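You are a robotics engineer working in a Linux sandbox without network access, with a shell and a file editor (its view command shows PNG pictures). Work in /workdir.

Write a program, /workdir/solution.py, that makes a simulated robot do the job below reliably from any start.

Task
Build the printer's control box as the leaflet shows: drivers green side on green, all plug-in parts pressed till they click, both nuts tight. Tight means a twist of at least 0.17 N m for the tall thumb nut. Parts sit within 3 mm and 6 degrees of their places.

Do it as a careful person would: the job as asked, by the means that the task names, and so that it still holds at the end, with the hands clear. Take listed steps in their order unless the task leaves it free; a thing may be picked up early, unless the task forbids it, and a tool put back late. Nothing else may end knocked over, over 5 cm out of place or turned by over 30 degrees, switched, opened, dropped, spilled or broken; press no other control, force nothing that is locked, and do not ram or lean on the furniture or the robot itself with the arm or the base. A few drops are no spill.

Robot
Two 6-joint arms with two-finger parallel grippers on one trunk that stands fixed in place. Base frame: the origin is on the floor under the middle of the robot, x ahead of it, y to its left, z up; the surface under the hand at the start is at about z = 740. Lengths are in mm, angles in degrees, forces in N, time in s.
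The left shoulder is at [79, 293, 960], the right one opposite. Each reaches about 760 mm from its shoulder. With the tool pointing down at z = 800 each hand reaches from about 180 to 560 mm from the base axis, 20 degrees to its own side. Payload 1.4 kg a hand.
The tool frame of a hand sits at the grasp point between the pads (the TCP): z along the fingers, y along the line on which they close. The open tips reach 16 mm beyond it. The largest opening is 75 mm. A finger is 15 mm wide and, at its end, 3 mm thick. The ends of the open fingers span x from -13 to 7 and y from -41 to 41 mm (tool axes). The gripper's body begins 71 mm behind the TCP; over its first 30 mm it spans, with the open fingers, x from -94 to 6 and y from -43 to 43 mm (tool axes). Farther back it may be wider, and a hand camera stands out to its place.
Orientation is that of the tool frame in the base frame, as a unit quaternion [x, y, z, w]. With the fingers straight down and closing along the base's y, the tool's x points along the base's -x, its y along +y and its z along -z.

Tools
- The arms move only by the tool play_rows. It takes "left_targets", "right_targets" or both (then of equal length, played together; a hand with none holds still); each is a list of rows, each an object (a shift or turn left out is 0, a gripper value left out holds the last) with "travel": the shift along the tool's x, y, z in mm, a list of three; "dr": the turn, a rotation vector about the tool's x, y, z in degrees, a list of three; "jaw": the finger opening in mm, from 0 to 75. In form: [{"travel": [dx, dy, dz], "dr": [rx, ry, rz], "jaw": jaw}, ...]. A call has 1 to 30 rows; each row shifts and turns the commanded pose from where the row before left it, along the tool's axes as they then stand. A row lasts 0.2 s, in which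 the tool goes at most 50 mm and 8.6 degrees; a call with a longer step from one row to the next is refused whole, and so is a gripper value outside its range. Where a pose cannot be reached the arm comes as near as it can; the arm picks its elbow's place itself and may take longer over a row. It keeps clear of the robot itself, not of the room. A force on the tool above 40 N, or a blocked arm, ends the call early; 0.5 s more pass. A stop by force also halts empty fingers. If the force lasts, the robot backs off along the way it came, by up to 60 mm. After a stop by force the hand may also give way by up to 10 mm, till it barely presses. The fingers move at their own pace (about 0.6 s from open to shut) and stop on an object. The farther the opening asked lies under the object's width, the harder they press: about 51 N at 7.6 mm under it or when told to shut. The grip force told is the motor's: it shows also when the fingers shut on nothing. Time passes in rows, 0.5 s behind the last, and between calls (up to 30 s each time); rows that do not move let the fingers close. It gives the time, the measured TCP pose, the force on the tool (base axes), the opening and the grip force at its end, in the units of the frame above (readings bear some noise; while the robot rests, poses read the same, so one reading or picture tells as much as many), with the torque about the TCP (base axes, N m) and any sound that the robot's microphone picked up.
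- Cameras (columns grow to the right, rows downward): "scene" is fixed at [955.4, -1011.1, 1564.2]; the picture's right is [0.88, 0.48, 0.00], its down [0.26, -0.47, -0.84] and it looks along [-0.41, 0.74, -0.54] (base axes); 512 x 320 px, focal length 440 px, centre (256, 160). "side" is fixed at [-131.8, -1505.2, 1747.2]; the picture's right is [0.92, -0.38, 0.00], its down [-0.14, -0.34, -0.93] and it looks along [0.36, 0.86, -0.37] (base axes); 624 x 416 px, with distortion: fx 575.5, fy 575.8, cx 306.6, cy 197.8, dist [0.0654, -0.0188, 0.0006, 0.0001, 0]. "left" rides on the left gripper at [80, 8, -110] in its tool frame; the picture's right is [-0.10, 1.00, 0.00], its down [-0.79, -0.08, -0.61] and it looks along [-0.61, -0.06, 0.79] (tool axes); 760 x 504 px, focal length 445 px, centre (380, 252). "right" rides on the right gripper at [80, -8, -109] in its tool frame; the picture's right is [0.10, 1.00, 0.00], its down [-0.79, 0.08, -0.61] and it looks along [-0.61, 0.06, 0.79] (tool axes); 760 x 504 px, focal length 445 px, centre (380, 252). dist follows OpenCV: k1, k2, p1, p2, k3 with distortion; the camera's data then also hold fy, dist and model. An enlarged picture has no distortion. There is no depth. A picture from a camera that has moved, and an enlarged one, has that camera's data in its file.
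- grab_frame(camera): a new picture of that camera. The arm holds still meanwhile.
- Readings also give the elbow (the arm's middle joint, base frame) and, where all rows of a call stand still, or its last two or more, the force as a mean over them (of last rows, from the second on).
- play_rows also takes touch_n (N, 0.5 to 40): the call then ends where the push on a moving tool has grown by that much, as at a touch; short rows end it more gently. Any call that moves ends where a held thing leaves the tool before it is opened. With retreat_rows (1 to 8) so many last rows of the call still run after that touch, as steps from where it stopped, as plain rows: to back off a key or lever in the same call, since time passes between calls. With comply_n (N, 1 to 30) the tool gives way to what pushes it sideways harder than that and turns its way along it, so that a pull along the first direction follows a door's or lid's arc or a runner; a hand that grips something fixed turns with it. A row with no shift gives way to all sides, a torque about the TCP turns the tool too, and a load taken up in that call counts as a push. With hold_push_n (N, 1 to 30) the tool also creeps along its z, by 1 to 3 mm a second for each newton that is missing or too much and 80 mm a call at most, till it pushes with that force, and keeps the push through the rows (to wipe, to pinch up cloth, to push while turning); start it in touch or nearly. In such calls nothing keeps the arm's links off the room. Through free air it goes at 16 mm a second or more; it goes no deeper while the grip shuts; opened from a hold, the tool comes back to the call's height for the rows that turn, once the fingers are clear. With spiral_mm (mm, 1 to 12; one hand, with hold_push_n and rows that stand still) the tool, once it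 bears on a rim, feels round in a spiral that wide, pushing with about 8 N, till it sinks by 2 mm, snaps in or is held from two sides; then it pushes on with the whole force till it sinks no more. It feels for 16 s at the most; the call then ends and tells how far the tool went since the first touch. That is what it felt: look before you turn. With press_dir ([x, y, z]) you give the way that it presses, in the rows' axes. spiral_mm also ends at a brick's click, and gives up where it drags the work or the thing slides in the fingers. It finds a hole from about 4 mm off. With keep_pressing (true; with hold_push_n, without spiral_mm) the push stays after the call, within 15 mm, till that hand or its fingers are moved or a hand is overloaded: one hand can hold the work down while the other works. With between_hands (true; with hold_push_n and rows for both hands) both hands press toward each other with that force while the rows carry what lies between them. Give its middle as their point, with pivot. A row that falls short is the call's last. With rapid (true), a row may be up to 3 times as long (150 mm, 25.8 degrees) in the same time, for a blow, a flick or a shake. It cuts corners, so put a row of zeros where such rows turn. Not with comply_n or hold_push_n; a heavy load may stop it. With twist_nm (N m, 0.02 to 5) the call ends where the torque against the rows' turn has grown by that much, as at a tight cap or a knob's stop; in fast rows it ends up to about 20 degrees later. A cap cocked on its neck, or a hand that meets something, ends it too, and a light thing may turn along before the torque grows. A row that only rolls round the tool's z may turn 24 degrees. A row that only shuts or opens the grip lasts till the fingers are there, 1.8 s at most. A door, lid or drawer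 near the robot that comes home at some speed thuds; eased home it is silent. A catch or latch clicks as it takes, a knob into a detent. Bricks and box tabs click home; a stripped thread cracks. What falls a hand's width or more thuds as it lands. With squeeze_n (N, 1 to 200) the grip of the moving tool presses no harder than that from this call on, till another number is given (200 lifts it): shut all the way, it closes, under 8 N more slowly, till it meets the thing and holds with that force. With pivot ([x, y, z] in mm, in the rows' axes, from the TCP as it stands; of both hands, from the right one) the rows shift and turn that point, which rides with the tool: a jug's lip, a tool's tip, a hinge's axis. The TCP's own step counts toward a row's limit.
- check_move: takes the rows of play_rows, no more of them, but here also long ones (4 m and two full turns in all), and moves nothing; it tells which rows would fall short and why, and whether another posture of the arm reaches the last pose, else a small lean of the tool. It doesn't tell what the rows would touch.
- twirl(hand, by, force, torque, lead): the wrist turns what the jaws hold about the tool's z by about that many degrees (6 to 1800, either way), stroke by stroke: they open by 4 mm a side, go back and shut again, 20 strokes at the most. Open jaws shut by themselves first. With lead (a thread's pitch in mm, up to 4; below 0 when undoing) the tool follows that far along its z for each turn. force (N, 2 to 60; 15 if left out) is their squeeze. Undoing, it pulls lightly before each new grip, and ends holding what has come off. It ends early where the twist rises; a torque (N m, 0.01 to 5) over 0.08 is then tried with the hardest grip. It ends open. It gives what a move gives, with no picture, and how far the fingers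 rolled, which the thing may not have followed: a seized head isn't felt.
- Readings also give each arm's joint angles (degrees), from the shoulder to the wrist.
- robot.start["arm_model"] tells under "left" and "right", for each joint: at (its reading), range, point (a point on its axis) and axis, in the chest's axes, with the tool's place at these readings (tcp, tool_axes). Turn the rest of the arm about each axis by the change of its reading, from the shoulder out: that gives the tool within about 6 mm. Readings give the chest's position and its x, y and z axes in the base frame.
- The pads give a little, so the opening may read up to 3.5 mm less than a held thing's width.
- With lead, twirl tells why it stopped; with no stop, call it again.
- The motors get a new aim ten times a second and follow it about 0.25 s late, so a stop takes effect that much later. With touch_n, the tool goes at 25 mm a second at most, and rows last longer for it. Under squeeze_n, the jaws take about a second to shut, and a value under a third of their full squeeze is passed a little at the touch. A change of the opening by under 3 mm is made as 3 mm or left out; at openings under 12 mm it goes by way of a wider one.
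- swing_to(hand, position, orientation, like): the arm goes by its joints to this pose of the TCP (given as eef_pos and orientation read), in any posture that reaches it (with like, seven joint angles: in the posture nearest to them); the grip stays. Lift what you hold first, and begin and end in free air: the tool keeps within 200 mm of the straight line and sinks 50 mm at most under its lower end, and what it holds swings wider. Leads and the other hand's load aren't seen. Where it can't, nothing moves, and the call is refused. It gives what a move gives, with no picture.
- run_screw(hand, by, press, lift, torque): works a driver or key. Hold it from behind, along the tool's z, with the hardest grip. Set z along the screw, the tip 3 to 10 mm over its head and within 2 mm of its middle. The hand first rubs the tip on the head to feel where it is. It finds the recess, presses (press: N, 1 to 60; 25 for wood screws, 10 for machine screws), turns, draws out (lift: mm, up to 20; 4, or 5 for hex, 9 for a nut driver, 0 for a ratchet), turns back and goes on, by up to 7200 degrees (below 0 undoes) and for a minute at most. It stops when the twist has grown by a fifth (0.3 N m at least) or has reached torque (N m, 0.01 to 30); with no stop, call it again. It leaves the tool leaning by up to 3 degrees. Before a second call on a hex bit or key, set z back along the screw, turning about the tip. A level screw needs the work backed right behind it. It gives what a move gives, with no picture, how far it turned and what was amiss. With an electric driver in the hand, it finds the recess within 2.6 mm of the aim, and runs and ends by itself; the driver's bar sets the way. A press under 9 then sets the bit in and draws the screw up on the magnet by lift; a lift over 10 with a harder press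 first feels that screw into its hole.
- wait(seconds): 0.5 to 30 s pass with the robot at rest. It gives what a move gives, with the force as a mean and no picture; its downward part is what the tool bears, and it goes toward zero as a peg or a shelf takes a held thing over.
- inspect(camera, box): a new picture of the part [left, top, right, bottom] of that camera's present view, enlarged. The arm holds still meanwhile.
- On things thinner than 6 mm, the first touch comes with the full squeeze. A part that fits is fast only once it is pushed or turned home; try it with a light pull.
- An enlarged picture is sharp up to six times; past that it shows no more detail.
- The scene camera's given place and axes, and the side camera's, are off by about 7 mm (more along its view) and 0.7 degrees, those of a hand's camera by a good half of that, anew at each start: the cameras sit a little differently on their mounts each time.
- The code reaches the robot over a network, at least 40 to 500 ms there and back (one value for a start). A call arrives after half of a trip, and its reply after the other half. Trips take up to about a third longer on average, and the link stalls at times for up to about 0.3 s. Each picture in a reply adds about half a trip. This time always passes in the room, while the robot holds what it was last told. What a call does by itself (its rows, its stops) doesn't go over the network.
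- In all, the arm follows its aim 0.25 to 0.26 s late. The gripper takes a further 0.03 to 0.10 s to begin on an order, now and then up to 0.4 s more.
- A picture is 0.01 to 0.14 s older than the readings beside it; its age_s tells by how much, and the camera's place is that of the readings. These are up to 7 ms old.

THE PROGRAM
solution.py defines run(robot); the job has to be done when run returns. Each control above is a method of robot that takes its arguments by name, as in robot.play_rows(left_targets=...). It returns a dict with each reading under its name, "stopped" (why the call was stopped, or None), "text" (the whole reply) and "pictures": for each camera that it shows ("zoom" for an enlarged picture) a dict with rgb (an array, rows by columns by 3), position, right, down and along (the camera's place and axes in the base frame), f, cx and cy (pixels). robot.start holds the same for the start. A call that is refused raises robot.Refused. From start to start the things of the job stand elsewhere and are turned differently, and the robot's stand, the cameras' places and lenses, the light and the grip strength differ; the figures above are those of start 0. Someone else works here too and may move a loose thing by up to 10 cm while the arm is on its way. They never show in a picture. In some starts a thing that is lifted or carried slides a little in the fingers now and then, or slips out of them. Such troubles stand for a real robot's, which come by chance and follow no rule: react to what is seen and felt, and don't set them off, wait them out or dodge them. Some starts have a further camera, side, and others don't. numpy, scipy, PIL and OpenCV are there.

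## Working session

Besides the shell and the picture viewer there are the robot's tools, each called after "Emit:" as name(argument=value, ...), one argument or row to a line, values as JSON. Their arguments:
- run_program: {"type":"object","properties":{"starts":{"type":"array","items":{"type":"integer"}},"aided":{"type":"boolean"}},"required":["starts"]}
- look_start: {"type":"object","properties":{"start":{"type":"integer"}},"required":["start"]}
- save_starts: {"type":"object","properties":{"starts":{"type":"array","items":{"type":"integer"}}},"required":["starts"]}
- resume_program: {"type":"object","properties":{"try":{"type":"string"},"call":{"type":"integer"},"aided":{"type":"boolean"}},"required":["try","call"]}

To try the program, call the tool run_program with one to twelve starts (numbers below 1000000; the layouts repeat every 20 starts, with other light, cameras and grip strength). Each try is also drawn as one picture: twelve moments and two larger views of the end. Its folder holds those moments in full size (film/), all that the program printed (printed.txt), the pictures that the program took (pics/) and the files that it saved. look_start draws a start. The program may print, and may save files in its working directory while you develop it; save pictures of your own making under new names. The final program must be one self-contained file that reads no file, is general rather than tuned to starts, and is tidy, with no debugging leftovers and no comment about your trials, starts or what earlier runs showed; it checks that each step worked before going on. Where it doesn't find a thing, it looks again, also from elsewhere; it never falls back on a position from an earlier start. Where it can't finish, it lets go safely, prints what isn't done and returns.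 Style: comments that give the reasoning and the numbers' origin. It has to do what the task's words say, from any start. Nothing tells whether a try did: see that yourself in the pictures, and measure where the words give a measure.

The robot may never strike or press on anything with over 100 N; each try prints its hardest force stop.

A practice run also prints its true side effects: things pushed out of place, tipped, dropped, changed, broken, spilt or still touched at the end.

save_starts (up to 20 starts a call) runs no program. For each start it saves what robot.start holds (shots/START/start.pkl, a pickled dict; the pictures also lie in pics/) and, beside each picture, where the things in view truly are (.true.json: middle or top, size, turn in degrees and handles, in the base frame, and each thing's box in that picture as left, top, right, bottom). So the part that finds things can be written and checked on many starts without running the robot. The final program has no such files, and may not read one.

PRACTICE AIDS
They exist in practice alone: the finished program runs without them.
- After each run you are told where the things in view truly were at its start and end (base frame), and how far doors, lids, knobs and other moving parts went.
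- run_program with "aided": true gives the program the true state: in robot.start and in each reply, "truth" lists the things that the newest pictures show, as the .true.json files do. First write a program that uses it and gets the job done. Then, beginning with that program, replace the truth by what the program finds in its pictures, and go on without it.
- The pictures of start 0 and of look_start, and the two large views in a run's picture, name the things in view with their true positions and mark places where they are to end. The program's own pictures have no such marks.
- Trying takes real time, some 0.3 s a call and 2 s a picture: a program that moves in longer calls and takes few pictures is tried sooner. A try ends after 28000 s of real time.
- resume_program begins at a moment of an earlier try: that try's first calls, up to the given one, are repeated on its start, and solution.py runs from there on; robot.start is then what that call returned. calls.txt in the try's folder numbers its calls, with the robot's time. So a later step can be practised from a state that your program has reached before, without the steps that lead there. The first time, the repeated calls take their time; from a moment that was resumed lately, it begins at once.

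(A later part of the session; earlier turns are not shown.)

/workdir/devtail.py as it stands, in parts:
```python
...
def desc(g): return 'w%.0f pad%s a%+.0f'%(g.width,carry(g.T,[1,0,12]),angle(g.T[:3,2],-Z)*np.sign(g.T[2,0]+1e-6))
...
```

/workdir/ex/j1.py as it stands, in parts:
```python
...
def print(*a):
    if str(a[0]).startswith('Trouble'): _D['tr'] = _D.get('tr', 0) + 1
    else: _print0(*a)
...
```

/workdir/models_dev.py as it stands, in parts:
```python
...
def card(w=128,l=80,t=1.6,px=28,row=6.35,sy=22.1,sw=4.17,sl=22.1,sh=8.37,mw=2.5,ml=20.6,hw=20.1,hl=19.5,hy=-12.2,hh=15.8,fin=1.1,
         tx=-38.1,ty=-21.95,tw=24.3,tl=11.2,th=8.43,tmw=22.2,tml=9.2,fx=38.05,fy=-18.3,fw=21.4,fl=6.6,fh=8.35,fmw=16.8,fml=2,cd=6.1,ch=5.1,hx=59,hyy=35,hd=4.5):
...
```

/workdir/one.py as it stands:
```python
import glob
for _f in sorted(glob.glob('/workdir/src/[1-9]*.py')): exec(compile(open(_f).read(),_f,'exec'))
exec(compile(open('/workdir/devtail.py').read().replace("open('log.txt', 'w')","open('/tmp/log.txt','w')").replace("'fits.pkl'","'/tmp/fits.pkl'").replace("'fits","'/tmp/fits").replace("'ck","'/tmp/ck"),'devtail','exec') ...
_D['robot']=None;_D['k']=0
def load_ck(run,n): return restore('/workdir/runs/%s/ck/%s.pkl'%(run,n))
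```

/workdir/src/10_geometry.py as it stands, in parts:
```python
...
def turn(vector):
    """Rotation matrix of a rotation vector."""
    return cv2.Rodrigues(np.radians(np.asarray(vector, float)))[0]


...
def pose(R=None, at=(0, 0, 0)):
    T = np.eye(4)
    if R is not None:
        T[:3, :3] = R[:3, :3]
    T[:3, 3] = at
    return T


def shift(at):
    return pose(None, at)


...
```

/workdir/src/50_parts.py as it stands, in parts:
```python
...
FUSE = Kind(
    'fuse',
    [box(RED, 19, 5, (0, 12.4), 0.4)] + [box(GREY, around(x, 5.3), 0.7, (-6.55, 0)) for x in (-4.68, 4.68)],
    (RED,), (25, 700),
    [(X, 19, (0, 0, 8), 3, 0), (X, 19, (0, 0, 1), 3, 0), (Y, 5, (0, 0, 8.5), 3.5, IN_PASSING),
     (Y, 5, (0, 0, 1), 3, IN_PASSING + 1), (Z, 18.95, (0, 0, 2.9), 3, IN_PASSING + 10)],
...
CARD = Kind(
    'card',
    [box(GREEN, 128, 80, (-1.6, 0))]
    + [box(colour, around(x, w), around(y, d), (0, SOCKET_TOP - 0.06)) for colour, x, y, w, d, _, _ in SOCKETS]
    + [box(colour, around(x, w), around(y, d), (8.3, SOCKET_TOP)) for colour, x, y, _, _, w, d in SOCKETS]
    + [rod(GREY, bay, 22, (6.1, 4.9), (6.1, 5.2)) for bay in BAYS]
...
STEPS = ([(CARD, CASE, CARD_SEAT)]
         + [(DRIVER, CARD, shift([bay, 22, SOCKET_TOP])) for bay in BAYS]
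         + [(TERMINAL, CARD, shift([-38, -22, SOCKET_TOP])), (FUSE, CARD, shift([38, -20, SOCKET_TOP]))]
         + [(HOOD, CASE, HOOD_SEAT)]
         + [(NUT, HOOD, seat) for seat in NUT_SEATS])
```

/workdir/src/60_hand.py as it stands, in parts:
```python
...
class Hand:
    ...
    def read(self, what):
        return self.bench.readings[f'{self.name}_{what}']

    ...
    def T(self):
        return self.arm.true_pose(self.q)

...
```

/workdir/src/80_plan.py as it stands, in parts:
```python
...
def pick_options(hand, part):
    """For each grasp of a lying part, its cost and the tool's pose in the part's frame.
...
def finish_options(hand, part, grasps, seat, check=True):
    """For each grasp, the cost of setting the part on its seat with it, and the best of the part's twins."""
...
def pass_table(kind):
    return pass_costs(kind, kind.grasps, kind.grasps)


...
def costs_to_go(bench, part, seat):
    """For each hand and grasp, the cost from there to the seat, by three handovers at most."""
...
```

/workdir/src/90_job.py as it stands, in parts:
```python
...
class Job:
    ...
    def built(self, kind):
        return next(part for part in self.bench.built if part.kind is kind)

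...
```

Emit:
run_program(
  starts=[1001,1002,1004,1007,1010,1012,1013,1014,1016,1017,1018,1019],
  aided=false,
)

```text
start 1001: the program ran to its end; ended at 2550 s after 1410 calls; force stops 0; side effects: none; picture: runs/030_start1001/film.png
truly, at the start (base frame, mm): controller case middle [533.0, 95.0, 754.0], turned 83.0 degrees; controller card middle [558.0, -97.0, 759.0], turned -170.0 degrees; fan hood middle [476.0, 491.0, 768.0], turned 131.0 degrees; motor driver middle [416.0, -279.0, 754.0], turned -150.0 degrees; motor driver middle [432.0, -310.0, 754.0], turned 79.0 degrees; motor driver middle [500.0, -238.0, 758.0], turned -147.0 degrees; motor driver middle [416.0, -222.0, 754.0], turned -168.0 degrees; flat fuse middle [509.0, -336.0, 745.0], turned 12.0 degrees; terminal block middle [570.0, -310.0, 745.0], turned -15.0 degrees; tall thumb nut middle [469.0, 335.0, 756.0], turned -82.0 degrees; tall thumb nut middle [435.0, 254.0, 756.0], turned 26.0 degrees; fan hood board middle [438.0, 378.0, 743.0], turned -92.0 degrees; circuit parts board middle [460.0, -180.0, 747.0], turned -90.0 degrees
truly, at the end (base frame, mm): controller case middle [394.0, 95.0, 754.0], turned 68.0 degrees; controller card middle [390.0, 97.0, 761.0], turned 68.0 degrees; fan hood middle [476.0, 491.0, 768.0], turned 131.0 degrees; motor driver middle [364.0, 92.0, 768.0], turned 68.0 degrees; motor driver middle [386.0, 144.0, 768.0], turned 68.0 degrees; motor driver middle [375.0, 118.0, 768.0], turned 68.0 degrees; motor driver middle [354.0, 66.0, 768.0], turned 68.0 degrees; flat fuse middle [433.0, -80.0, 749.0], turned 90.0 degrees; tall thumb nut middle [469.0, 335.0, 756.0], turned -82.0 degrees; tall thumb nut middle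 [435.0, 254.0, 756.0], turned 26.0 degrees; fan hood board middle [438.0, 378.0, 743.0], turned -92.0 degrees; circuit parts board middle [457.0, -184.0, 747.0], turned -90.0 degrees
Trouble: the card slipped in the right hand
Trouble: something is in the way beside the terminal block
Trouble: something is in the way beside the terminal block
Trouble: something is in the way beside the terminal block
Trouble: the terminal block is not where it was
Trouble: the terminal block is not where it was
Trouble: the terminal block is turned otherwise than it seemed
Trouble: something is in the way beside the fuse
Trouble: the fuse could not be turned in the hands
Trouble: the fuse could not be turned in the hands
Trouble: the fuse is not where it was
Trouble: the fuse is turned otherwise than it seemed
Trouble: the fuse is turned otherwise than it seemed
Trouble: the fuse could not be turned in the hands
Trouble: the fuse could not be turned in the hands
Trouble: the fuse could not be turned in the hands
Trouble: something is in the way beside the fuse
Trouble: the fuse is turned otherwise than it seemed
Trouble: the fuse could not be turned in the hands
Trouble: the fuse is turned otherwise than it seemed
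Trouble: the fuse is turned otherwise than it seemed
Trouble: the fuse is turned otherwise than it seemed
Trouble: the fuse could not be turned in the hands
Trouble: the fuse could not be turned in the hands
Trouble: the fuse could not be turned in the hands
Trouble: the fuse could not be turned in the hands
Trouble: the fuse could not be turned in the hands
Trouble: the fuse could not be turned in the hands
Trouble: the fuse is turned otherwise than it seemed
Trouble: something is in the way beside the fuse
Trouble: the fuse could not be turned in the hands
Trouble: something is in the way beside the fuse
Trouble: something is in the way beside the fuse
Trouble: the fuse is turned otherwise than it seemed
Trouble: the right hand missed the fuse
Trouble: the right hand missed the fuse
Trouble: the fuse could not be turned in the hands
Trouble: the fuse could not be turned in the hands
Trouble: the fuse could not be turned in the hands
Trouble: the fuse could not be turned in the hands
Trouble: the fuse could not be turned in the hands
Trouble: the fuse could not be turned in the hands
Trouble: the fuse could not be turned in the hands
Stopped: gave up after 36 tries. Not done: fuse, hood, thumb nut, thumb nut.

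start 1002: the program ran to its end; ended at 2153 s after 1284 calls; force stops 0; side effects: none; picture: runs/030_start1002/film.png
truly, at the start (base frame, mm): controller case middle [454.0, 158.0, 754.0], turned -168.0 degrees; controller card middle [464.0, -9.0, 762.0], turned 37.0 degrees; fan hood middle [429.0, 502.0, 768.0], turned 84.0 degrees; motor driver middle [475.0, -168.0, 758.0], turned 50.0 degrees; motor driver middle [396.0, -258.0, 755.0], turned 159.0 degrees; motor driver middle [385.0, -230.0, 757.0], turned -13.0 degrees; motor driver middle [408.0, -214.0, 756.0], turned -179.0 degrees; flat fuse middle [347.0, -121.0, 749.0], turned -12.0 degrees; terminal block middle [350.0, -163.0, 757.0], turned -87.0 degrees; tall thumb nut middle [271.0, 316.0, 753.0], turned -165.0 degrees; tall thumb nut middle [370.0, 321.0, 756.0], turned -39.0 degrees; circuit parts board middle [408.0, -130.0, 747.0], turned -87.0 degrees; fan hood board middle [362.0, 412.0, 743.0], turned -87.0 degrees; control box leaflet middle [746.0, 58.0, 873.0], turned -75.0 degrees
truly, at the end (base frame, mm): controller case middle [397.0, 146.0, 754.0], turned 97.0 degrees; controller card middle [393.0, 146.0, 761.0], turned 97.0 degrees; fan hood middle [393.0, 144.0, 776.0], turned 97.0 degrees; motor driver middle [366.0, 185.0, 768.0], turned 97.0 degrees; motor driver middle [373.0, 129.0, 768.0], turned 97.0 degrees; motor driver middle [376.0, 101.0, 768.0], turned 97.0 degrees; motor driver middle [369.0, 157.0, 768.0], turned 97.0 degrees; flat fuse middle [408.0, 186.0, 765.0], turned -83.0 degrees; terminal block middle [419.0, 110.0, 765.0], turned 97.0 degrees; tall thumb nut middle [383.0, 231.0, 781.0], turned 176.0 degrees; tall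 thumb nut middle [403.0, 60.0, 781.0], turned 109.0 degrees; fan hood board middle [363.0, 412.0, 743.0], turned -87.0 degrees; circuit parts board middle [409.0, -130.0, 747.0], turned -87.0 degrees; orange t-shirt middle [611.0, -422.0, 776.0], its own corners (two of the hem, then the upper outer ends) [[616.0, -501.0, 745.0], [607.0, -429.0, 745.0], [709.0, -372.0, 745.0], [534.0, -477.0, 745.0]], the middle of its top edge [634.0, -338.0, 749.0], 21% lying open; laundry bin middle [620.0, -425.0, 782.0], turned 0.0 degrees
Trouble: the terminal block slipped in the left hand
Trouble: the fuse is turned otherwise than it seemed
The control box is built.

start 1004: the program ran to its end; ended at 2363 s after 1384 calls; force stops 0; side effects: none; picture: runs/030_start1004/film.png
truly, at the start (base frame, mm): controller case middle [600.0, 153.0, 754.0], turned 88.0 degrees; controller card middle [549.0, -67.0, 759.0], turned -84.0 degrees; fan hood middle [529.0, 503.0, 768.0], turned -101.0 degrees; motor driver middle [448.0, -149.0, 755.0], turned 164.0 degrees; motor driver middle [389.0, -219.0, 757.0], turned -1.0 degrees; motor driver middle [448.0, -230.0, 757.0], turned 6.0 degrees; motor driver middle [343.0, -194.0, 748.0], turned -108.0 degrees; flat fuse middle [380.0, -32.0, 749.0], turned 109.0 degrees; terminal block middle [570.0, -180.0, 745.0], turned 177.0 degrees; tall thumb nut middle [470.0, 311.0, 756.0], turned 70.0 degrees; tall thumb nut middle [422.0, 546.0, 756.0], turned -146.0 degrees; fan hood board middle [485.0, 446.0, 743.0], turned -101.0 degrees; circuit parts board middle [460.0, -130.0, 747.0], turned -90.0 degrees; orange t-shirt middle [661.0, -422.0, 776.0], its own corners (two of the hem, then the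 upper outer ends) [[665.0, -501.0, 745.0], [657.0, -429.0, 745.0], [759.0, -373.0, 745.0], [584.0, -477.0, 745.0]], the middle of its top edge [683.0, -338.0, 749.0], 21% lying open; laundry bin middle [670.0, -425.0, 782.0], turned 0.0 degrees
truly, at the end (base frame, mm): controller case middle [379.0, 160.0, 754.0], turned -92.0 degrees; controller card middle [383.0, 160.0, 761.0], turned -92.0 degrees; fan hood middle [383.0, 161.0, 776.0], turned -92.0 degrees; motor driver middle [406.0, 201.0, 768.0], turned -92.0 degrees; motor driver middle [404.0, 145.0, 768.0], turned -92.0 degrees; motor driver middle [405.0, 173.0, 768.0], turned -92.0 degrees; terminal block middle [362.0, 199.0, 765.0], turned 88.0 degrees; tall thumb nut middle [386.0, 246.0, 781.0], turned 41.0 degrees; tall thumb nut middle [380.0, 74.0, 781.0], turned -54.0 degrees; fan hood board middle [483.0, 448.0, 743.0], turned -101.0 degrees; circuit parts board middle [460.0, -130.0, 747.0], turned -90.0 degrees
Trouble: the motor driver slipped in the right hand
Trouble: something is in the way beside the terminal block
Trouble: something is in the way beside the terminal block
Trouble: the terminal block is turned otherwise than it seemed
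Trouble: the fuse is turned otherwise than it seemed
Trouble: the fuse could not be turned in the hands
Trouble: the fuse is turned otherwise than it seemed
Trouble: the fuse is turned otherwise than it seemed
Trouble: the fuse is turned otherwise than it seemed
Trouble: the right hand missed the fuse
Trouble: the fuse slipped in the left hand
Trouble: the fuse does not click
Trouble: the fuse could not be turned in the hands
Trouble: the fuse is turned otherwise than it seemed
Trouble: the thumb nut slipped in the left hand
The control box is built.

start 1007: the program ran to its end; ended at 2545 s after 1271 calls; force stops 0; side effects: none; picture: runs/030_start1007/film.png
truly, at the start (base frame, mm): controller case middle [442.0, 55.0, 754.0], turned -139.0 degrees; controller card middle [454.0, -135.0, 763.0], turned -15.0 degrees; fan hood middle [430.0, 415.0, 768.0], turned 4.0 degrees; motor driver middle [436.0, -312.0, 757.0], turned -33.0 degrees; motor driver middle [488.0, -270.0, 758.0], turned -87.0 degrees; motor driver middle [450.0, -248.0, 757.0], turned 24.0 degrees; motor driver middle [401.0, -359.0, 757.0], turned -114.0 degrees; flat fuse middle [348.0, -93.0, 743.0], turned 69.0 degrees; terminal block middle [341.0, -357.0, 748.0], turned -140.0 degrees; tall thumb nut middle [316.0, 211.0, 756.0], turned 15.0 degrees; tall thumb nut middle [365.0, 275.0, 756.0], turned 111.0 degrees; fan hood board middle [408.0, 337.0, 743.0], turned -91.0 degrees; orange t-shirt middle [611.0, -522.0, 776.0], its own corners (two of the hem, then the upper outer ends) [[616.0, -601.0, 745.0], [607.0, -529.0, 745.0], [709.0, -472.0, 745.0], [534.0, -577.0, 745.0]], the middle of its top edge [634.0, -438.0, 749.0], 21% lying open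; laundry bin middle [620.0, -525.0, 782.0], turned 0.0 degrees; circuit parts board middle [454.0, -235.0, 747.0], turned -92.0 degrees
truly, at the end (base frame, mm): controller case middle [380.0, 60.0, 754.0], turned -122.0 degrees; controller card middle [383.0, 58.0, 761.0], turned -121.0 degrees; fan hood middle [383.0, 58.0, 776.0], turned 59.0 degrees; motor driver middle [410.0, 59.0, 768.0], turned -121.0 degrees; motor driver middle [424.0, 82.0, 768.0], turned -121.0 degrees; motor driver middle [380.0, 11.0, 768.0], turned -121.0 degrees; motor driver middle [395.0, 35.0, 768.0], turned -121.0 degrees; terminal block middle [384.0, 102.0, 765.0], turned -121.0 degrees; tall thumb nut middle [338.0, -15.0, 781.0], turned 95.0 degrees; tall thumb nut middle [429.0, 131.0, 781.0], turned -39.0 degrees; fan hood board middle [408.0, 337.0, 743.0], turned -91.0 degrees; circuit parts board middle [453.0, -235.0, 747.0], turned -92.0 degrees; orange t-shirt middle [611.0, -522.0, 776.0], its own corners (two of the hem, then the upper outer ends) [[616.0, -601.0, 745.0], [607.0, -529.0, 745.0], [709.0, -472.0, 745.0], [534.0, -577.0, 745.0]], the middle of its top edge [634.0, -438.0, 749.0], 21% lying open; laundry bin middle [620.0, -525.0, 782.0], turned 0.0 degrees
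Trouble: the motor driver slipped in the right hand
Trouble: something is in the way beside the fuse
Trouble: something is in the way beside the fuse
Trouble: something is in the way beside the fuse
Trouble: the left hand missed the fuse
Trouble: the hood slipped in the left hand
Trouble: the hood slipped in the left hand
Trouble: the hood slipped in the left hand
Trouble: the thumb nut slipped in the left hand
Trouble: the thumb nut is not to be found again
The control box is built.

start 1010: the program ran to its end; ended at 2101 s after 1112 calls; force stops 0; side effects: none; picture: runs/030_start1010/film.png
truly, at the start (base frame, mm): controller case middle [610.0, 100.0, 754.0], turned -90.0 degrees; controller card middle [551.0, -80.0, 764.0], turned -95.0 degrees; fan hood middle [573.0, 449.0, 768.0], turned 61.0 degrees; motor driver middle [464.0, -226.0, 757.0], turned -160.0 degrees; motor driver middle [591.0, -317.0, 758.0], turned 137.0 degrees; motor driver middle [400.0, -195.0, 751.0], turned -180.0 degrees; motor driver middle [541.0, -268.0, 758.0], turned 163.0 degrees; flat fuse middle [476.0, -34.0, 749.0], turned -114.0 degrees; terminal block middle [457.0, -307.0, 751.0], turned 94.0 degrees; tall thumb nut middle [453.0, 342.0, 756.0], turned 69.0 degrees; tall thumb nut middle [556.0, 250.0, 756.0], turned -158.0 degrees; fan hood board middle [512.0, 378.0, 743.0], turned -82.0 degrees; circuit parts board middle [514.0, -181.0, 747.0], turned -89.0 degrees
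truly, at the end (base frame, mm): controller case middle [392.0, 107.0, 754.0], turned 12.0 degrees; controller card middle [390.0, 111.0, 761.0], turned 12.0 degrees; fan hood middle [391.0, 112.0, 776.0], turned 12.0 degrees; motor driver middle [345.0, 124.0, 768.0], turned 12.0 degrees; motor driver middle [427.0, 141.0, 768.0], turned 12.0 degrees; motor driver middle [372.0, 130.0, 768.0], turned 12.0 degrees; motor driver middle [400.0, 136.0, 768.0], turned 11.0 degrees; flat fuse middle [432.0, 99.0, 765.0], turned -168.0 degrees; terminal block middle [358.0, 82.0, 765.0], turned -168.0 degrees; tall thumb nut middle [475.0, 129.0, 781.0], turned -4.0 degrees; tall thumb nut middle [307.0, 93.0, 781.0], turned -179.0 degrees; fan hood board middle [512.0, 377.0, 743.0], turned -82.0 degrees; circuit parts board middle [516.0, -178.0, 747.0], turned -89.0 degrees
Trouble: the left hand does not follow
The control box is built.

start 1012: the program ran to its end; ended at 2120 s after 1161 calls; force stops 0; side effects: none; picture: runs/030_start1012/film.png
truly, at the start (base frame, mm): controller case middle [370.0, 44.0, 754.0], turned 140.0 degrees; controller card middle [399.0, -205.0, 759.0], turned 71.0 degrees; fan hood middle [240.0, 396.0, 768.0], turned 54.0 degrees; motor driver middle [259.0, -317.0, 754.0], turned -139.0 degrees; motor driver middle [348.0, -340.0, 758.0], turned 90.0 degrees; motor driver middle [293.0, -308.0, 755.0], turned -170.0 degrees; flat fuse middle [268.0, -372.0, 749.0], turned -128.0 degrees; terminal block middle [283.0, -260.0, 751.0], turned 130.0 degrees; tall thumb nut middle [363.0, 177.0, 754.0], turned -108.0 degrees; tall thumb nut middle [375.0, 273.0, 756.0], turned -167.0 degrees; circuit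 parts board middle [310.0, -230.0, 747.0], turned -90.0 degrees; fan hood board middle [315.0, 333.0, 743.0], turned -93.0 degrees; control box leaflet middle [651.0, 82.0, 873.0], turned -83.0 degrees; orange t-shirt middle [511.0, -522.0, 776.0], its own corners (two of the hem, then the upper outer ends) [[515.0, -601.0, 745.0], [507.0, -529.0, 745.0], [609.0, -473.0, 745.0], [434.0, -577.0, 745.0]], the middle of its top edge [533.0, -438.0, 749.0], 21% lying open; laundry bin middle [520.0, -525.0, 782.0], turned 0.0 degrees
truly, at the end (base frame, mm): controller case middle [381.0, 41.0, 754.0], turned 132.0 degrees; controller card middle [377.0, 39.0, 761.0], turned 132.0 degrees; fan hood middle [378.0, 38.0, 776.0], turned 132.0 degrees; motor driver middle [371.0, 13.0, 768.0], turned 132.0 degrees; motor driver middle [352.0, 34.0, 768.0], turned 132.0 degrees; motor driver middle [389.0, -7.0, 768.0], turned 132.0 degrees; terminal block middle [419.0, 25.0, 765.0], turned -48.0 degrees; tall thumb nut middle [320.0, 102.0, 781.0], turned -67.0 degrees; tall thumb nut middle [436.0, -25.0, 781.0], turned -93.0 degrees; fan hood board middle [316.0, 330.0, 743.0], turned -93.0 degrees; circuit parts board middle [313.0, -231.0, 747.0], turned -90.0 degrees; orange t-shirt middle [511.0, -522.0, 776.0], its own corners (two of the hem, then the upper outer ends) [[515.0, -601.0, 745.0], [507.0, -529.0, 745.0], [609.0, -473.0, 745.0], [434.0, -577.0, 745.0]], the middle of its top edge [533.0, -438.0, 749.0], 21% lying open; laundry bin middle [520.0, -525.0, 782.0], turned 0.0 degrees
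Trouble: the terminal block slipped in the right hand
Trouble: something is in the way beside the terminal block
Trouble: something is in the way beside the terminal block
Trouble: something is in the way beside the fuse
Trouble: the fuse slipped in the right hand
Trouble: the right hand missed the fuse
The control box is built.

start 1013: the program ran to its end; ended at 2401 s after 1399 calls; force stops 0; side effects: none; picture: runs/030_start1013/film.png
truly, at the start (base frame, mm): controller case middle [391.0, 101.0, 754.0], turned 33.0 degrees; controller card middle [419.0, -131.0, 757.0], turned -46.0 degrees; fan hood middle [371.0, 417.0, 768.0], turned -138.0 degrees; motor driver middle [235.0, -318.0, 757.0], turned -139.0 degrees; motor driver middle [278.0, -297.0, 757.0], turned 117.0 degrees; motor driver middle [174.0, -211.0, 748.0], turned 149.0 degrees; motor driver middle [330.0, -292.0, 758.0], turned -91.0 degrees; flat fuse middle [206.0, -121.0, 746.0], turned 1.0 degrees; terminal block middle [234.0, -269.0, 751.0], turned 166.0 degrees; tall thumb nut middle [204.0, 214.0, 750.0], turned 52.0 degrees; tall thumb nut middle [223.0, 396.0, 753.0], turned -109.0 degrees; circuit parts board middle [310.0, -180.0, 747.0], turned -90.0 degrees; fan hood board middle [314.0, 406.0, 743.0], turned -82.0 degrees; control box leaflet middle [643.0, 130.0, 873.0], turned -92.0 degrees
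truly, at the end (base frame, mm): controller case middle [394.0, 107.0, 754.0], turned 25.0 degrees; controller card middle [392.0, 110.0, 761.0], turned 25.0 degrees; fan hood middle [392.0, 110.0, 776.0], turned -154.0 degrees; motor driver middle [395.0, 136.0, 768.0], turned 26.0 degrees; motor driver middle [370.0, 124.0, 768.0], turned 25.0 degrees; motor driver middle [421.0, 148.0, 768.0], turned 25.0 degrees; motor driver middle [345.0, 112.0, 768.0], turned 25.0 degrees; flat fuse middle [435.0, 108.0, 765.0], turned -155.0 degrees; terminal block middle [367.0, 74.0, 765.0], turned 25.0 degrees; tall thumb nut middle [470.0, 147.0, 781.0], turned 7.0 degrees; tall thumb nut middle [315.0, 74.0, 781.0], turned 57.0 degrees; fan hood board middle [313.0, 409.0, 743.0], turned -82.0 degrees; orange t-shirt middle [511.0, -472.0, 776.0], its own corners (two of the hem, then the upper outer ends) [[516.0, -551.0, 745.0], [507.0, -479.0, 745.0], [609.0, -422.0, 745.0], [434.0, -527.0, 745.0]], the middle of its top edge [534.0, -388.0, 749.0], 21% lying open; laundry bin middle [520.0, -475.0, 782.0], turned 0.0 degrees; circuit parts board middle [301.0, -181.0, 747.0], turned -89.0 degrees
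Trouble: the motor driver is not where it was
Trouble: the terminal block is turned otherwise than it seemed
Trouble: the fuse is turned otherwise than it seemed
Trouble: the fuse is turned otherwise than it seemed
Trouble: the fuse is turned otherwise than it seemed
Trouble: the fuse is turned otherwise than it seemed
Trouble: something is in the way beside the fuse
Trouble: something is in the way beside the fuse
Trouble: the right hand does not get to the fuse
Trouble: the fuse is not where it was
Trouble: the fuse is turned otherwise than it seemed
Trouble: the left hand does not follow
Trouble: the fuse is turned otherwise than it seemed
Trouble: the fuse is not where it was
Trouble: the fuse could not be turned in the hands
Trouble: the fuse is turned otherwise than it seemed
Trouble: something is in the way beside the fuse
Trouble: the fuse is turned otherwise than it seemed
Trouble: the fuse is turned otherwise than it seemed
Trouble: something is in the way beside the fuse
Trouble: something is in the way beside the fuse
Trouble: something is in the way beside the fuse
Trouble: something is in the way beside the fuse
Trouble: the fuse could not be turned in the hands
The control box is built.

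start 1014: the program ran to its end; ended at 1936 s after 1074 calls; force stops 0; side effects: none; picture: runs/030_start1014/film.png
truly, at the start (base frame, mm): controller case middle [465.0, 36.0, 754.0], turned -26.0 degrees; controller card middle [460.0, -157.0, 758.0], turned 158.0 degrees; fan hood middle [301.0, 407.0, 768.0], turned 62.0 degrees; motor driver middle [242.0, -284.0, 750.0], turned -167.0 degrees; motor driver middle [268.0, -344.0, 757.0], turned -147.0 degrees; motor driver middle [332.0, -327.0, 757.0], turned 104.0 degrees; motor driver middle [422.0, -244.0, 756.0], turned 101.0 degrees; flat fuse middle [299.0, -96.0, 749.0], turned 114.0 degrees; terminal block middle [316.0, -293.0, 751.0], turned 114.0 degrees; tall thumb nut middle [424.0, 274.0, 756.0], turned -133.0 degrees; tall thumb nut middle [320.0, 231.0, 756.0], turned -143.0 degrees; circuit parts board middle [360.0, -230.0, 747.0], turned -90.0 degrees; fan hood board middle [392.0, 321.0, 743.0], turned -82.0 degrees; control box leaflet middle [701.0, 133.0, 873.0], turned -92.0 degrees; orange t-shirt middle [561.0, -522.0, 776.0], its own corners (two of the hem, then the upper outer ends) [[565.0, -601.0, 745.0], [557.0, -529.0, 745.0], [659.0, -473.0, 745.0], [484.0, -577.0, 745.0]], the middle of its top edge [583.0, -438.0, 749.0], 21% lying open; laundry bin middle [570.0, -525.0, 782.0], turned 0.0 degrees
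truly, at the end (base frame, mm): controller case middle [387.0, 46.0, 754.0], turned 49.0 degrees; controller card middle [384.0, 49.0, 761.0], turned 49.0 degrees; fan hood middle [383.0, 48.0, 776.0], turned 49.0 degrees; motor driver middle [358.0, 53.0, 768.0], turned 49.0 degrees; motor driver middle [376.0, 74.0, 768.0], turned 49.0 degrees; motor driver middle [340.0, 31.0, 768.0], turned 49.0 degrees; motor driver middle [395.0, 95.0, 768.0], turned 49.0 degrees; flat fuse middle [424.0, 65.0, 765.0], turned 49.0 degrees; terminal block middle [376.0, 6.0, 765.0], turned 49.0 degrees; tall thumb nut middle [440.0, 114.0, 781.0], turned 123.0 degrees; tall thumb nut middle [328.0, -16.0, 781.0], turned 170.0 degrees; fan hood board middle [395.0, 321.0, 743.0], turned -81.0 degrees; circuit parts board middle [361.0, -235.0, 747.0], turned -90.0 degrees; orange t-shirt middle [561.0, -522.0, 776.0], its own corners (two of the hem, then the upper outer ends) [[565.0, -601.0, 745.0], [557.0, -529.0, 745.0], [659.0, -473.0, 745.0], [484.0, -577.0, 745.0]], the middle of its top edge [583.0, -438.0, 749.0], 21% lying open; laundry bin middle [570.0, -525.0, 782.0], turned 0.0 degrees
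Trouble: the fuse is not where it was
Trouble: the fuse is turned otherwise than it seemed
The control box is built.

start 1016: the program ran to its end; ended at 1934 s after 1109 calls; force stops 0; side effects: none; picture: runs/030_start1016/film.png
truly, at the start (base frame, mm): controller case middle [485.0, -2.0, 754.0], turned -76.0 degrees; controller card middle [475.0, -203.0, 757.0], turned 109.0 degrees; fan hood middle [269.0, 358.0, 768.0], turned 142.0 degrees; motor driver middle [302.0, -397.0, 757.0], turned -78.0 degrees; motor driver middle [253.0, -297.0, 753.0], turned -14.0 degrees; motor driver middle [300.0, -293.0, 757.0], turned 85.0 degrees; motor driver middle [353.0, -395.0, 757.0], turned -174.0 degrees; flat fuse middle [312.0, -188.0, 749.0], turned -117.0 degrees; terminal block middle [253.0, -380.0, 748.0], turned -162.0 degrees; tall thumb nut middle [424.0, 200.0, 756.0], turned 144.0 degrees; tall thumb nut middle [368.0, 158.0, 753.0], turned -51.0 degrees; circuit parts board middle [360.0, -280.0, 747.0], turned -90.0 degrees; fan hood board middle [357.0, 310.0, 743.0], turned -90.0 degrees; control box leaflet middle [673.0, -19.0, 873.0], turned -90.0 degrees
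truly, at the end (base frame, mm): controller case middle [381.0, 16.0, 754.0], turned -122.0 degrees; controller card middle [385.0, 14.0, 761.0], turned -122.0 degrees; fan hood middle [384.0, 15.0, 776.0], turned 58.0 degrees; motor driver middle [425.0, 38.0, 768.0], turned -122.0 degrees; motor driver middle [411.0, 14.0, 768.0], turned -122.0 degrees; motor driver middle [396.0, -10.0, 768.0], turned -122.0 degrees; motor driver middle [381.0, -34.0, 768.0], turned -122.0 degrees; terminal block middle [386.0, 58.0, 765.0], turned 58.0 degrees; tall thumb nut middle [338.0, -59.0, 781.0], turned 118.0 degrees; tall thumb nut middle [431.0, 86.0, 781.0], turned -160.0 degrees; fan hood board middle [360.0, 312.0, 743.0], turned -90.0 degrees; circuit parts board middle [361.0, -281.0, 747.0], turned -91.0 degrees; orange t-shirt middle [561.0, -572.0, 776.0], its own corners (two of the hem, then the upper outer ends) [[566.0, -651.0, 745.0], [557.0, -579.0, 745.0], [659.0, -522.0, 745.0], [484.0, -627.0, 745.0]], the middle of its top edge [584.0, -488.0, 749.0], 21% lying open; laundry bin middle [570.0, -575.0, 782.0], turned 0.0 degrees
Trouble: the thumb nut has turned in the left hand
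Trouble: the thumb nut is turned otherwise than it seemed
The control box is built.

start 1017: the program ran to its end; ended at 2611 s after 1471 calls; force stops 0; side effects: none; picture: runs/030_start1017/film.png
truly, at the start (base frame, mm): controller case middle [463.0, 103.0, 754.0], turned -36.0 degrees; controller card middle [488.0, -88.0, 763.0], turned -29.0 degrees; fan hood middle [452.0, 419.0, 768.0], turned 41.0 degrees; motor driver middle [441.0, -250.0, 758.0], turned -169.0 degrees; motor driver middle [397.0, -196.0, 757.0], turned 66.0 degrees; motor driver middle [388.0, -312.0, 756.0], turned -173.0 degrees; motor driver middle [345.0, -236.0, 757.0], turned 19.0 degrees; flat fuse middle [382.0, -172.0, 749.0], turned -151.0 degrees; terminal block middle [383.0, -264.0, 751.0], turned -84.0 degrees; tall thumb nut middle [313.0, 297.0, 753.0], turned 130.0 degrees; tall thumb nut middle [328.0, 243.0, 755.0], turned -70.0 degrees; fan hood board middle [382.0, 400.0, 743.0], turned -77.0 degrees; control box leaflet middle [744.0, 178.0, 873.0], turned -84.0 degrees; circuit parts board middle [413.0, -179.0, 747.0], turned -95.0 degrees; orange t-shirt middle [611.0, -472.0, 776.0], its own corners (two of the hem, then the upper outer ends) [[616.0, -551.0, 745.0], [607.0, -479.0, 745.0], [709.0, -422.0, 745.0], [534.0, -527.0, 745.0]], the middle of its top edge [634.0, -388.0, 749.0], 21% lying open; laundry bin middle [620.0, -475.0, 782.0], turned 0.0 degrees
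truly, at the end (base frame, mm): controller case middle [374.0, 112.0, 754.0], turned -102.0 degrees; controller card middle [378.0, 111.0, 761.0], turned -102.0 degrees; fan hood middle [378.0, 112.0, 776.0], turned 78.0 degrees; motor driver middle [403.0, 120.0, 768.0], turned -102.0 degrees; motor driver middle [409.0, 147.0, 768.0], turned -102.0 degrees; motor driver middle [397.0, 93.0, 768.0], turned -103.0 degrees; motor driver middle [391.0, 65.0, 768.0], turned -103.0 degrees; flat fuse middle [351.0, 78.0, 765.0], turned -102.0 degrees; terminal block middle [365.0, 153.0, 765.0], turned -102.0 degrees; tall thumb nut middle [360.0, 27.0, 781.0], turned -141.0 degrees; tall thumb nut middle [396.0, 195.0, 781.0], turned 44.0 degrees; fan hood board middle [383.0, 397.0, 743.0], turned -77.0 degrees; circuit parts board middle [416.0, -180.0, 747.0], turned -94.0 degrees; orange t-shirt middle [611.0, -472.0, 776.0], its own corners (two of the hem, then the upper outer ends) [[616.0, -551.0, 745.0], [607.0, -479.0, 745.0], [709.0, -422.0, 745.0], [534.0, -527.0, 745.0]], the middle of its top edge [634.0, -388.0, 749.0], 21% lying open; laundry bin middle [620.0, -475.0, 782.0], turned 0.0 degrees
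Trouble: the motor driver is turned otherwise than it seemed
Trouble: the motor driver slipped in the left hand
Trouble: the motor driver slipped in the right hand
Trouble: the motor driver is turned otherwise than it seemed
Trouble: the motor driver slipped in the right hand
Trouble: the fuse has slid in the left hand
Trouble: the fuse is turned otherwise than it seemed
Trouble: the fuse slipped in the left hand
Trouble: the fuse does not click
Trouble: the fuse does not click
Trouble: the fuse does not click
Trouble: the fuse is turned otherwise than it seemed
Trouble: the fuse does not click
The control box is built.

start 1018: the program ran to its end; ended at 2534 s after 1232 calls; force stops 0; side effects: none; picture: runs/030_start1018/film.png
truly, at the start (base frame, mm): controller case middle [560.0, 200.0, 754.0], turned -90.0 degrees; controller card middle [536.0, 14.0, 762.0], turned 34.0 degrees; fan hood middle [500.0, 598.0, 768.0], turned 21.0 degrees; motor driver middle [530.0, -83.0, 754.0], turned 152.0 degrees; motor driver middle [543.0, -150.0, 758.0], turned -103.0 degrees; motor driver middle [481.0, -152.0, 758.0], turned -169.0 degrees; motor driver middle [571.0, -230.0, 750.0], turned -17.0 degrees; flat fuse middle [396.0, 8.0, 749.0], turned 170.0 degrees; terminal block middle [438.0, -155.0, 751.0], turned -49.0 degrees; tall thumb nut middle [534.0, 404.0, 756.0], turned -86.0 degrees; tall thumb nut middle [350.0, 468.0, 750.0], turned 164.0 degrees; fan hood board middle [473.0, 511.0, 743.0], turned -96.0 degrees; orange t-shirt middle [661.0, -372.0, 776.0], its own corners (two of the hem, then the upper outer ends) [[666.0, -451.0, 745.0], [657.0, -379.0, 745.0], [759.0, -322.0, 745.0], [584.0, -427.0, 745.0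]], the middle of its top edge [684.0, -288.0, 749.0], 21% lying open; circuit parts board middle [460.0, -80.0, 747.0], turned -90.0 degrees; laundry bin middle [670.0, -375.0, 782.0], turned 0.0 degrees
truly, at the end (base frame, mm): controller case middle [397.0, 204.0, 754.0], turned 58.0 degrees; controller card middle [394.0, 207.0, 761.0], turned 58.0 degrees; fan hood middle [393.0, 206.0, 776.0], turned 59.0 degrees; motor driver middle [382.0, 231.0, 768.0], turned 58.0 degrees; motor driver middle [368.0, 207.0, 768.0], turned 58.0 degrees; motor driver middle [353.0, 183.0, 768.0], turned 58.0 degrees; motor driver middle [397.0, 254.0, 768.0], turned 59.0 degrees; flat fuse middle [431.0, 229.0, 765.0], turned 58.0 degrees; terminal block middle [393.0, 163.0, 765.0], turned 58.0 degrees; tall thumb nut middle [349.0, 133.0, 781.0], turned 96.0 degrees; tall thumb nut middle [439.0, 280.0, 781.0], turned 68.0 degrees; fan hood board middle [475.0, 511.0, 743.0], turned -95.0 degrees
Trouble: the motor driver is not where it was
Trouble: the left hand missed the motor driver
Trouble: the left hand missed the motor driver
The control box is built.

start 1019: the program ran to its end; ended at 2015 s after 1173 calls; force stops 0; side effects: none; picture: runs/030_start1019/film.png
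truly, at the start (base frame, mm): controller case middle [449.0, 147.0, 754.0], turned 9.0 degrees; controller card middle [472.0, -64.0, 764.0], turned -66.0 degrees; fan hood middle [311.0, 480.0, 768.0], turned -101.0 degrees; motor driver middle [469.0, -176.0, 758.0], turned 173.0 degrees; motor driver middle [338.0, -251.0, 757.0], turned -70.0 degrees; motor driver middle [380.0, -224.0, 757.0], turned -54.0 degrees; motor driver middle [425.0, -244.0, 758.0], turned 159.0 degrees; flat fuse middle [347.0, -18.0, 749.0], turned -13.0 degrees; terminal block middle [510.0, -170.0, 750.0], turned 90.0 degrees; tall thumb nut middle [467.0, 380.0, 756.0], turned -53.0 degrees; tall thumb nut middle [437.0, 295.0, 755.0], turned -91.0 degrees; orange t-shirt middle [611.0, -422.0, 776.0], its own corners (two of the hem, then the upper outer ends) [[616.0, -501.0, 745.0], [607.0, -429.0, 745.0], [709.0, -372.0, 745.0], [534.0, -477.0, 745.0]], the middle of its top edge [634.0, -338.0, 749.0], 21% lying open; laundry bin middle [620.0, -425.0, 782.0], turned 0.0 degrees; circuit parts board middle [410.0, -130.0, 747.0], turned -90.0 degrees; fan hood board middle [391.0, 435.0, 743.0], turned -91.0 degrees
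truly, at the end (base frame, mm): controller case middle [386.0, 143.0, 754.0], turned 28.0 degrees; controller card middle [385.0, 146.0, 761.0], turned 28.0 degrees; fan hood middle [385.0, 147.0, 776.0], turned -152.0 degrees; motor driver middle [387.0, 172.0, 768.0], turned 28.0 degrees; flat fuse middle [428.0, 147.0, 765.0], turned -152.0 degrees; terminal block middle [362.0, 109.0, 765.0], turned -152.0 degrees; tall thumb nut middle [308.0, 106.0, 781.0], turned 8.0 degrees; fan hood board middle [391.0, 435.0, 743.0], turned -91.0 degrees; circuit parts board middle [412.0, -131.0, 747.0], turned -91.0 degrees; orange t-shirt middle [611.0, -422.0, 776.0], its own corners (two of the hem, then the upper outer ends) [[616.0, -501.0, 745.0], [607.0, -429.0, 745.0], [709.0, -372.0, 745.0], [534.0, -477.0, 745.0]], the middle of its top edge [634.0, -338.0, 749.0], 21% lying open; laundry bin middle [620.0, -425.0, 782.0], turned 0.0 degrees
Trouble: the card slipped in the left hand
Trouble: the thumb nut is turned otherwise than it seemed
The control box is built.
```

```bash
cd /workdir && md5sum solution.py && ls runs/030_start1001 runs/030_start1019/film && ls runs/030_start1001/pics | wc -l && ls runs/030_start1001/pics | tail -6 && ls runs/030_start1019/pics | tail -4 && tail -32 runs/030_start1001/calls.txt | cut -c1-150; ls runs/029_start304 | head
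```

```text
f218155275394c0122a1c6f46ceaccc7  solution.py
runs/030_start1001:
calls.txt
film
film.png
pics
printed.txt
solution.py

runs/030_start1019/film:
00_0s.png
01_56s.png
02_110s.png
03_196s.png
04_319s.png
05_496s.png
06_682s.png
07_947s.png
08_1175s.png
09_1456s.png
10_1703s.png
11_2015s.png
822
988_zoom.json
988_zoom.png
990_zoom.json
990_zoom.png
993_zoom.json
993_zoom.png
997_zoom.json
997_zoom.png
998_zoom.json
998_zoom.png
1379 2494.9 s play_rows
1380 2496.2 s play_rows
1381 2498.1 s play_rows
1382 2501.3 s play_rows
1383 2502.7 s play_rows
1384 2503.1 s grab_frame
1385 2503.7 s inspect
1386 2508.1 s play_rows
1387 2509.6 s play_rows
1388 2510.8 s play_rows
1389 2512.0 s play_rows
1390 2512.3 s inspect
1391 2514.4 s play_rows
1392 2515.6 s play_rows
1393 2515.9 s inspect
1394 2517.4 s play_rows
1395 2517.8 s inspect
1396 2519.3 s play_rows
1397 2520.5 s play_rows
1398 2521.7 s play_rows
1399 2522.9 s play_rows
1400 2524.2 s play_rows
1401 2525.8 s play_rows
1402 2527.7 s play_rows
1403 2528.0 s inspect
1404 2532.5 s play_rows
1405 2538.3 s play_rows
1406 2540.2 s play_rows
1407 2542.1 s play_rows
1408 2543.3 s play_rows
1409 2545.2 s play_rows
1410 2549.4 s play_rows
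calls.txt
ck
film
film.png
fits
fits.pkl
log.txt
pics
printed.txt
solution.py
```

```bash
cd /workdir && export OMP_NUM_THREADS=1 && cat > sheet2.py <<'E'
import sys,glob,cv2,numpy as np,os
def pics(run): return sorted(glob.glob('/workdir/runs/%s/pics/*.png'%run),key=lambda f:int(os.path.basename(f).split('_')[0]))
def sheet(fs,out,cols=4,w=380):
    ims=[]
    for f in fs:
        im=cv2.resize(cv2.imread(f),(w,w*504//760)); cv2.putText(im,os.path.basename(f)[:-4],(4,16),0,.55,(0,255,255),1,cv2.LINE_AA); ims.append(im)
    while len(ims)%cols: ims.append(ims[0]*0)
    cv2.imwrite(out,np.vstack([np.hstack(ims[i:i+cols]) for i in range(0,len(ims),cols)]))
E
python - <<'E'
from sheet2 import *
a=pics('030_start1001'); b=pics('030_start1019')
sheet(a[-14:]+b[-2:],'v/a2.png')
print(open(a[-1].replace('.png','.json')).read()[:400])
E
ls runs/030_start1001/pics | grep -c true
```

```text
{"position": [479.8, -246.9, 968.4], "right": [-0.9082, 0.4183, 0.0146], "down": [0.3468, 0.7327, 0.5856], "along": [0.2343, 0.5369, -0.8105], "f": 1724.9, "cx": 390.5, "cy": 393.6, "age_s": 0.043}
0
```

View /workdir/v/a2.png

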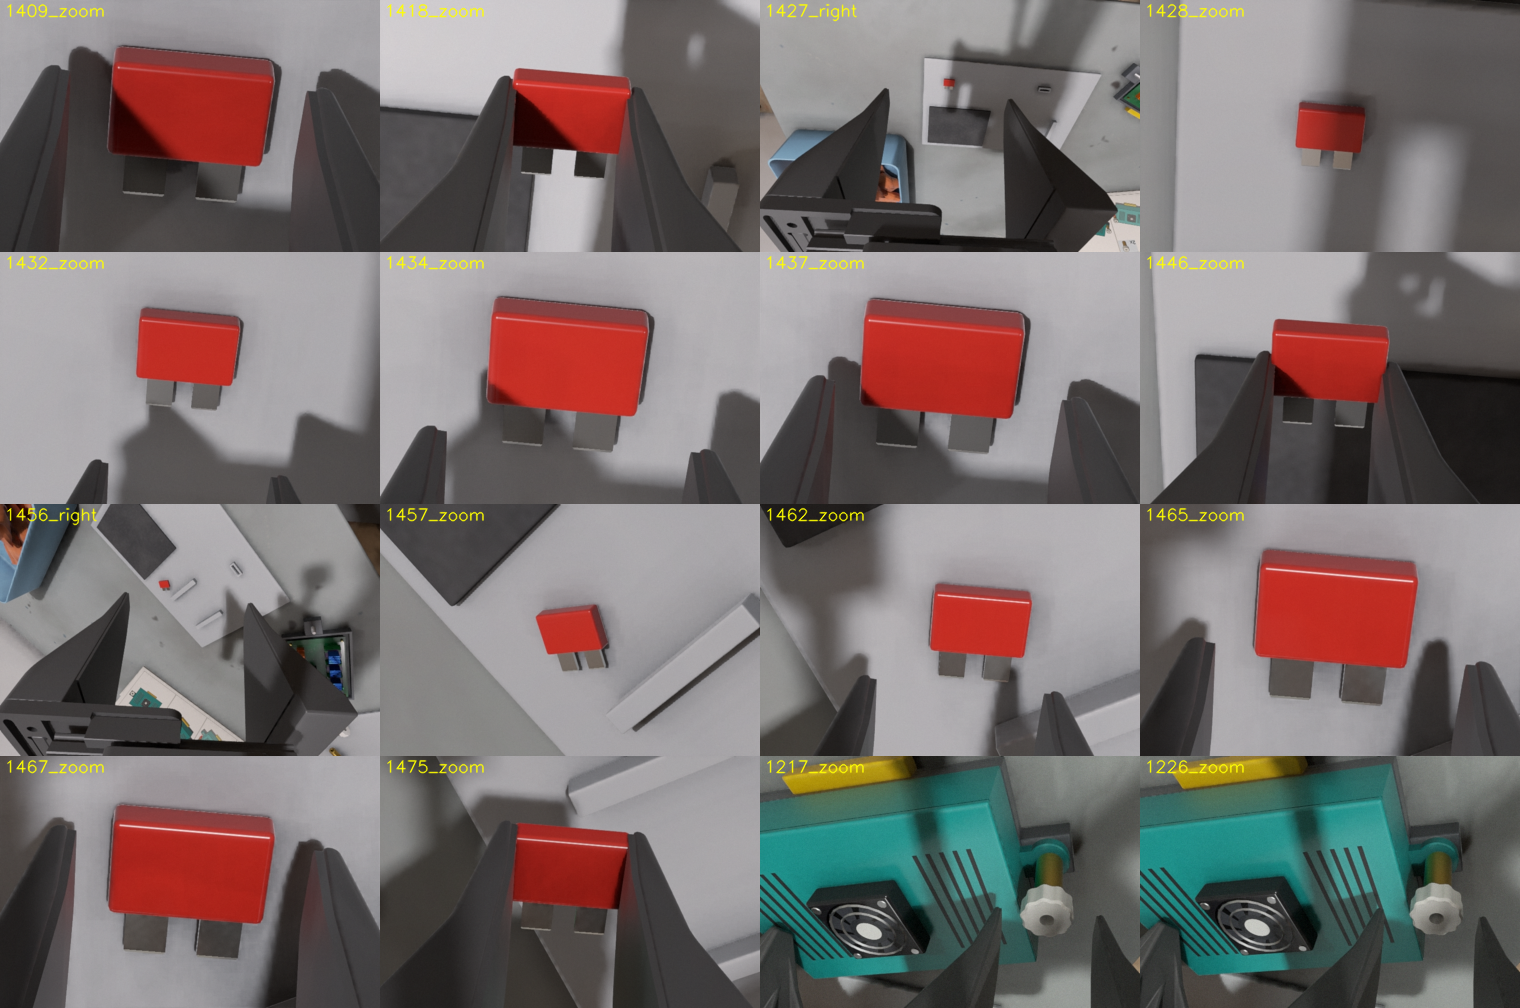

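```bash
cd /workdir && export OMP_NUM_THREADS=1 && grep -hE " pick fuse" runs/029_*/log.txt | awk '{print int($5/10)*10}' | sort -n | uniq -c | tr '\n' ';'; echo; cat > /tmp/t4.py <<'E'
exec(open('/workdir/one.py').read())
import re
n=[int(l.split()[0]) for l in open('/workdir/runs/029_start300/log.txt') if 'done 6' in l][0]
j=load_ck('029_start300',n); b=j.bench
for p in b.parts: p.surprises=0
f=[p for p in b.parts if p.kind is FUSE][0]; card=j.built(CARD); seat=STEPS[6][2]
go=costs_to_go(b,f,card.T@seat); G=FUSE.grasps; tab=pass_table(FUSE)
fin={h:finish_options(h,f,G,card.T@seat)[0] for h in b.hands}
def route(h,i):
    s=''
    for _ in range(4):
        s+=' %s:%s'%(h.name[0],re.sub(r'\s+',' ',desc(G[i])))
        if fin[h][i]<=go[h][i]+1e-6: break
        k=(tab[i]+go[h.other]).argmin(); s+=' (%.0f)'%tab[i,k]; i=k; h=h.other
    return s
for at in ([433,-80],[460,-290]):
  for yaw in range(0,360,45):
    f.T=pose(turn(yaw*Z)@turn(90*X),[*at,748.5])@shift(-FUSE.shape.middle)
    opts=[]
    for h in b.hands:
        c,P=pick_options(h,f); t=c+go[h]; i=t.argmin(); opts.append((t[i],c[i],h,i))
    t,c,h,i=min(opts,key=lambda o:o[0]); print(at,yaw,'%.0f pick %.0f'%(t,c),route(h,i))
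E
python /tmp/t4.py
```

```text
      1 0;      3 10;      3 20;     13 40;      9 50;      1 60;      9 70;      1 100;
[433, -80] 0 45 pick 5  r:w19 pad[0. 1. 8.] a-90 (29) l:w5 pad[0.5 0. 0.1] a+150 (11) r:w19 pad[0. 0. 9.] a+0
[433, -80] 45 41 pick 1  r:w19 pad[0. 1. 8.] a-90 (29) l:w5 pad[0.5 0. 0.1] a+150 (11) r:w19 pad[0. 0. 9.] a+0
[433, -80] 90 41 pick 1  r:w19 pad[0. 1. 8.] a-90 (29) l:w5 pad[0.5 0. 0.1] a+150 (11) r:w19 pad[0. 0. 9.] a+0
[433, -80] 135 41 pick 1  r:w19 pad[0. 1. 8.] a-90 (29) l:w5 pad[0.5 0. 0.1] a+150 (11) r:w19 pad[0. 0. 9.] a+0
[433, -80] 180 41 pick 1  r:w19 pad[0. 1. 8.] a-90 (29) l:w5 pad[0.5 0. 0.1] a+150 (11) r:w19 pad[0. 0. 9.] a+0
[433, -80] 225 41 pick 1  r:w19 pad[0. 1. 8.] a-90 (29) l:w5 pad[0.5 0. 0.1] a+150 (11) r:w19 pad[0. 0. 9.] a+0
[433, -80] 270 53 pick 12  l:w19 pad[0. 0.7 8.7] a+45 (29) r:w5 pad[0.5 0. 0.1] a+150 (11) l:w19 pad[0. 0. 9.] a+0
[433, -80] 315 48 pick 9  l:w19 pad[0. 1. 8.] a-90 (29) r:w5 pad[0.5 0. 0.1] a+150 (11) l:w19 pad[0. 0. 9.] a+0
[460, -290] 0 46 pick 6  r:w19 pad[0. 1. 8.] a-90 (29) l:w5 pad[0.5 0. 0.1] a+150 (11) r:w19 pad[0. 0. 9.] a+0
[460, -290] 45 46 pick 7  r:w19 pad[0. 1. 8.] a-90 (29) l:w5 pad[0.5 0. 0.1] a+150 (11) r:w19 pad[0. 0. 9.] a+0
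[460, -290] 90 42 pick 2  r:w19 pad[0. 1. 8.] a-90 (29) l:w5 pad[0.5 0. 0.1] a+150 (11) r:w19 pad[0. 0. 9.] a+0
[460, -290] 135 41 pick 1  r:w19 pad[0. 1. 8.] a-90 (29) l:w5 pad[0.5 0. 0.1] a+150 (11) r:w19 pad[0. 0. 9.] a+0
[460, -290] 180 41 pick 1  r:w19 pad[0. 1. 8.] a-90 (29) l:w5 pad[0.5 0. 0.1] a+150 (11) r:w19 pad[0. 0. 9.] a+0
[460, -290] 225 53 pick 12  r:w19 pad[0. 0.7 8.7] a+45 (29) l:w5 pad[0.5 0. 0.1] a+150 (11) r:w19 pad[0. 0. 9.] a+0
[460, -290] 270 53 pick 12  r:w19 pad[0. 0.7 8.7] a+45 (29) l:w5 pad[0.5 0. 0.1] a+150 (11) r:w19 pad[0. 0. 9.] a+0
[460, -290] 315 53 pick 12  r:w19 pad[0. 0.7 8.7] a+45 (29) l:w5 pad[0.5 0. 0.1] a+150 (11) r:w19 pad[0. 0. 9.] a+0
```

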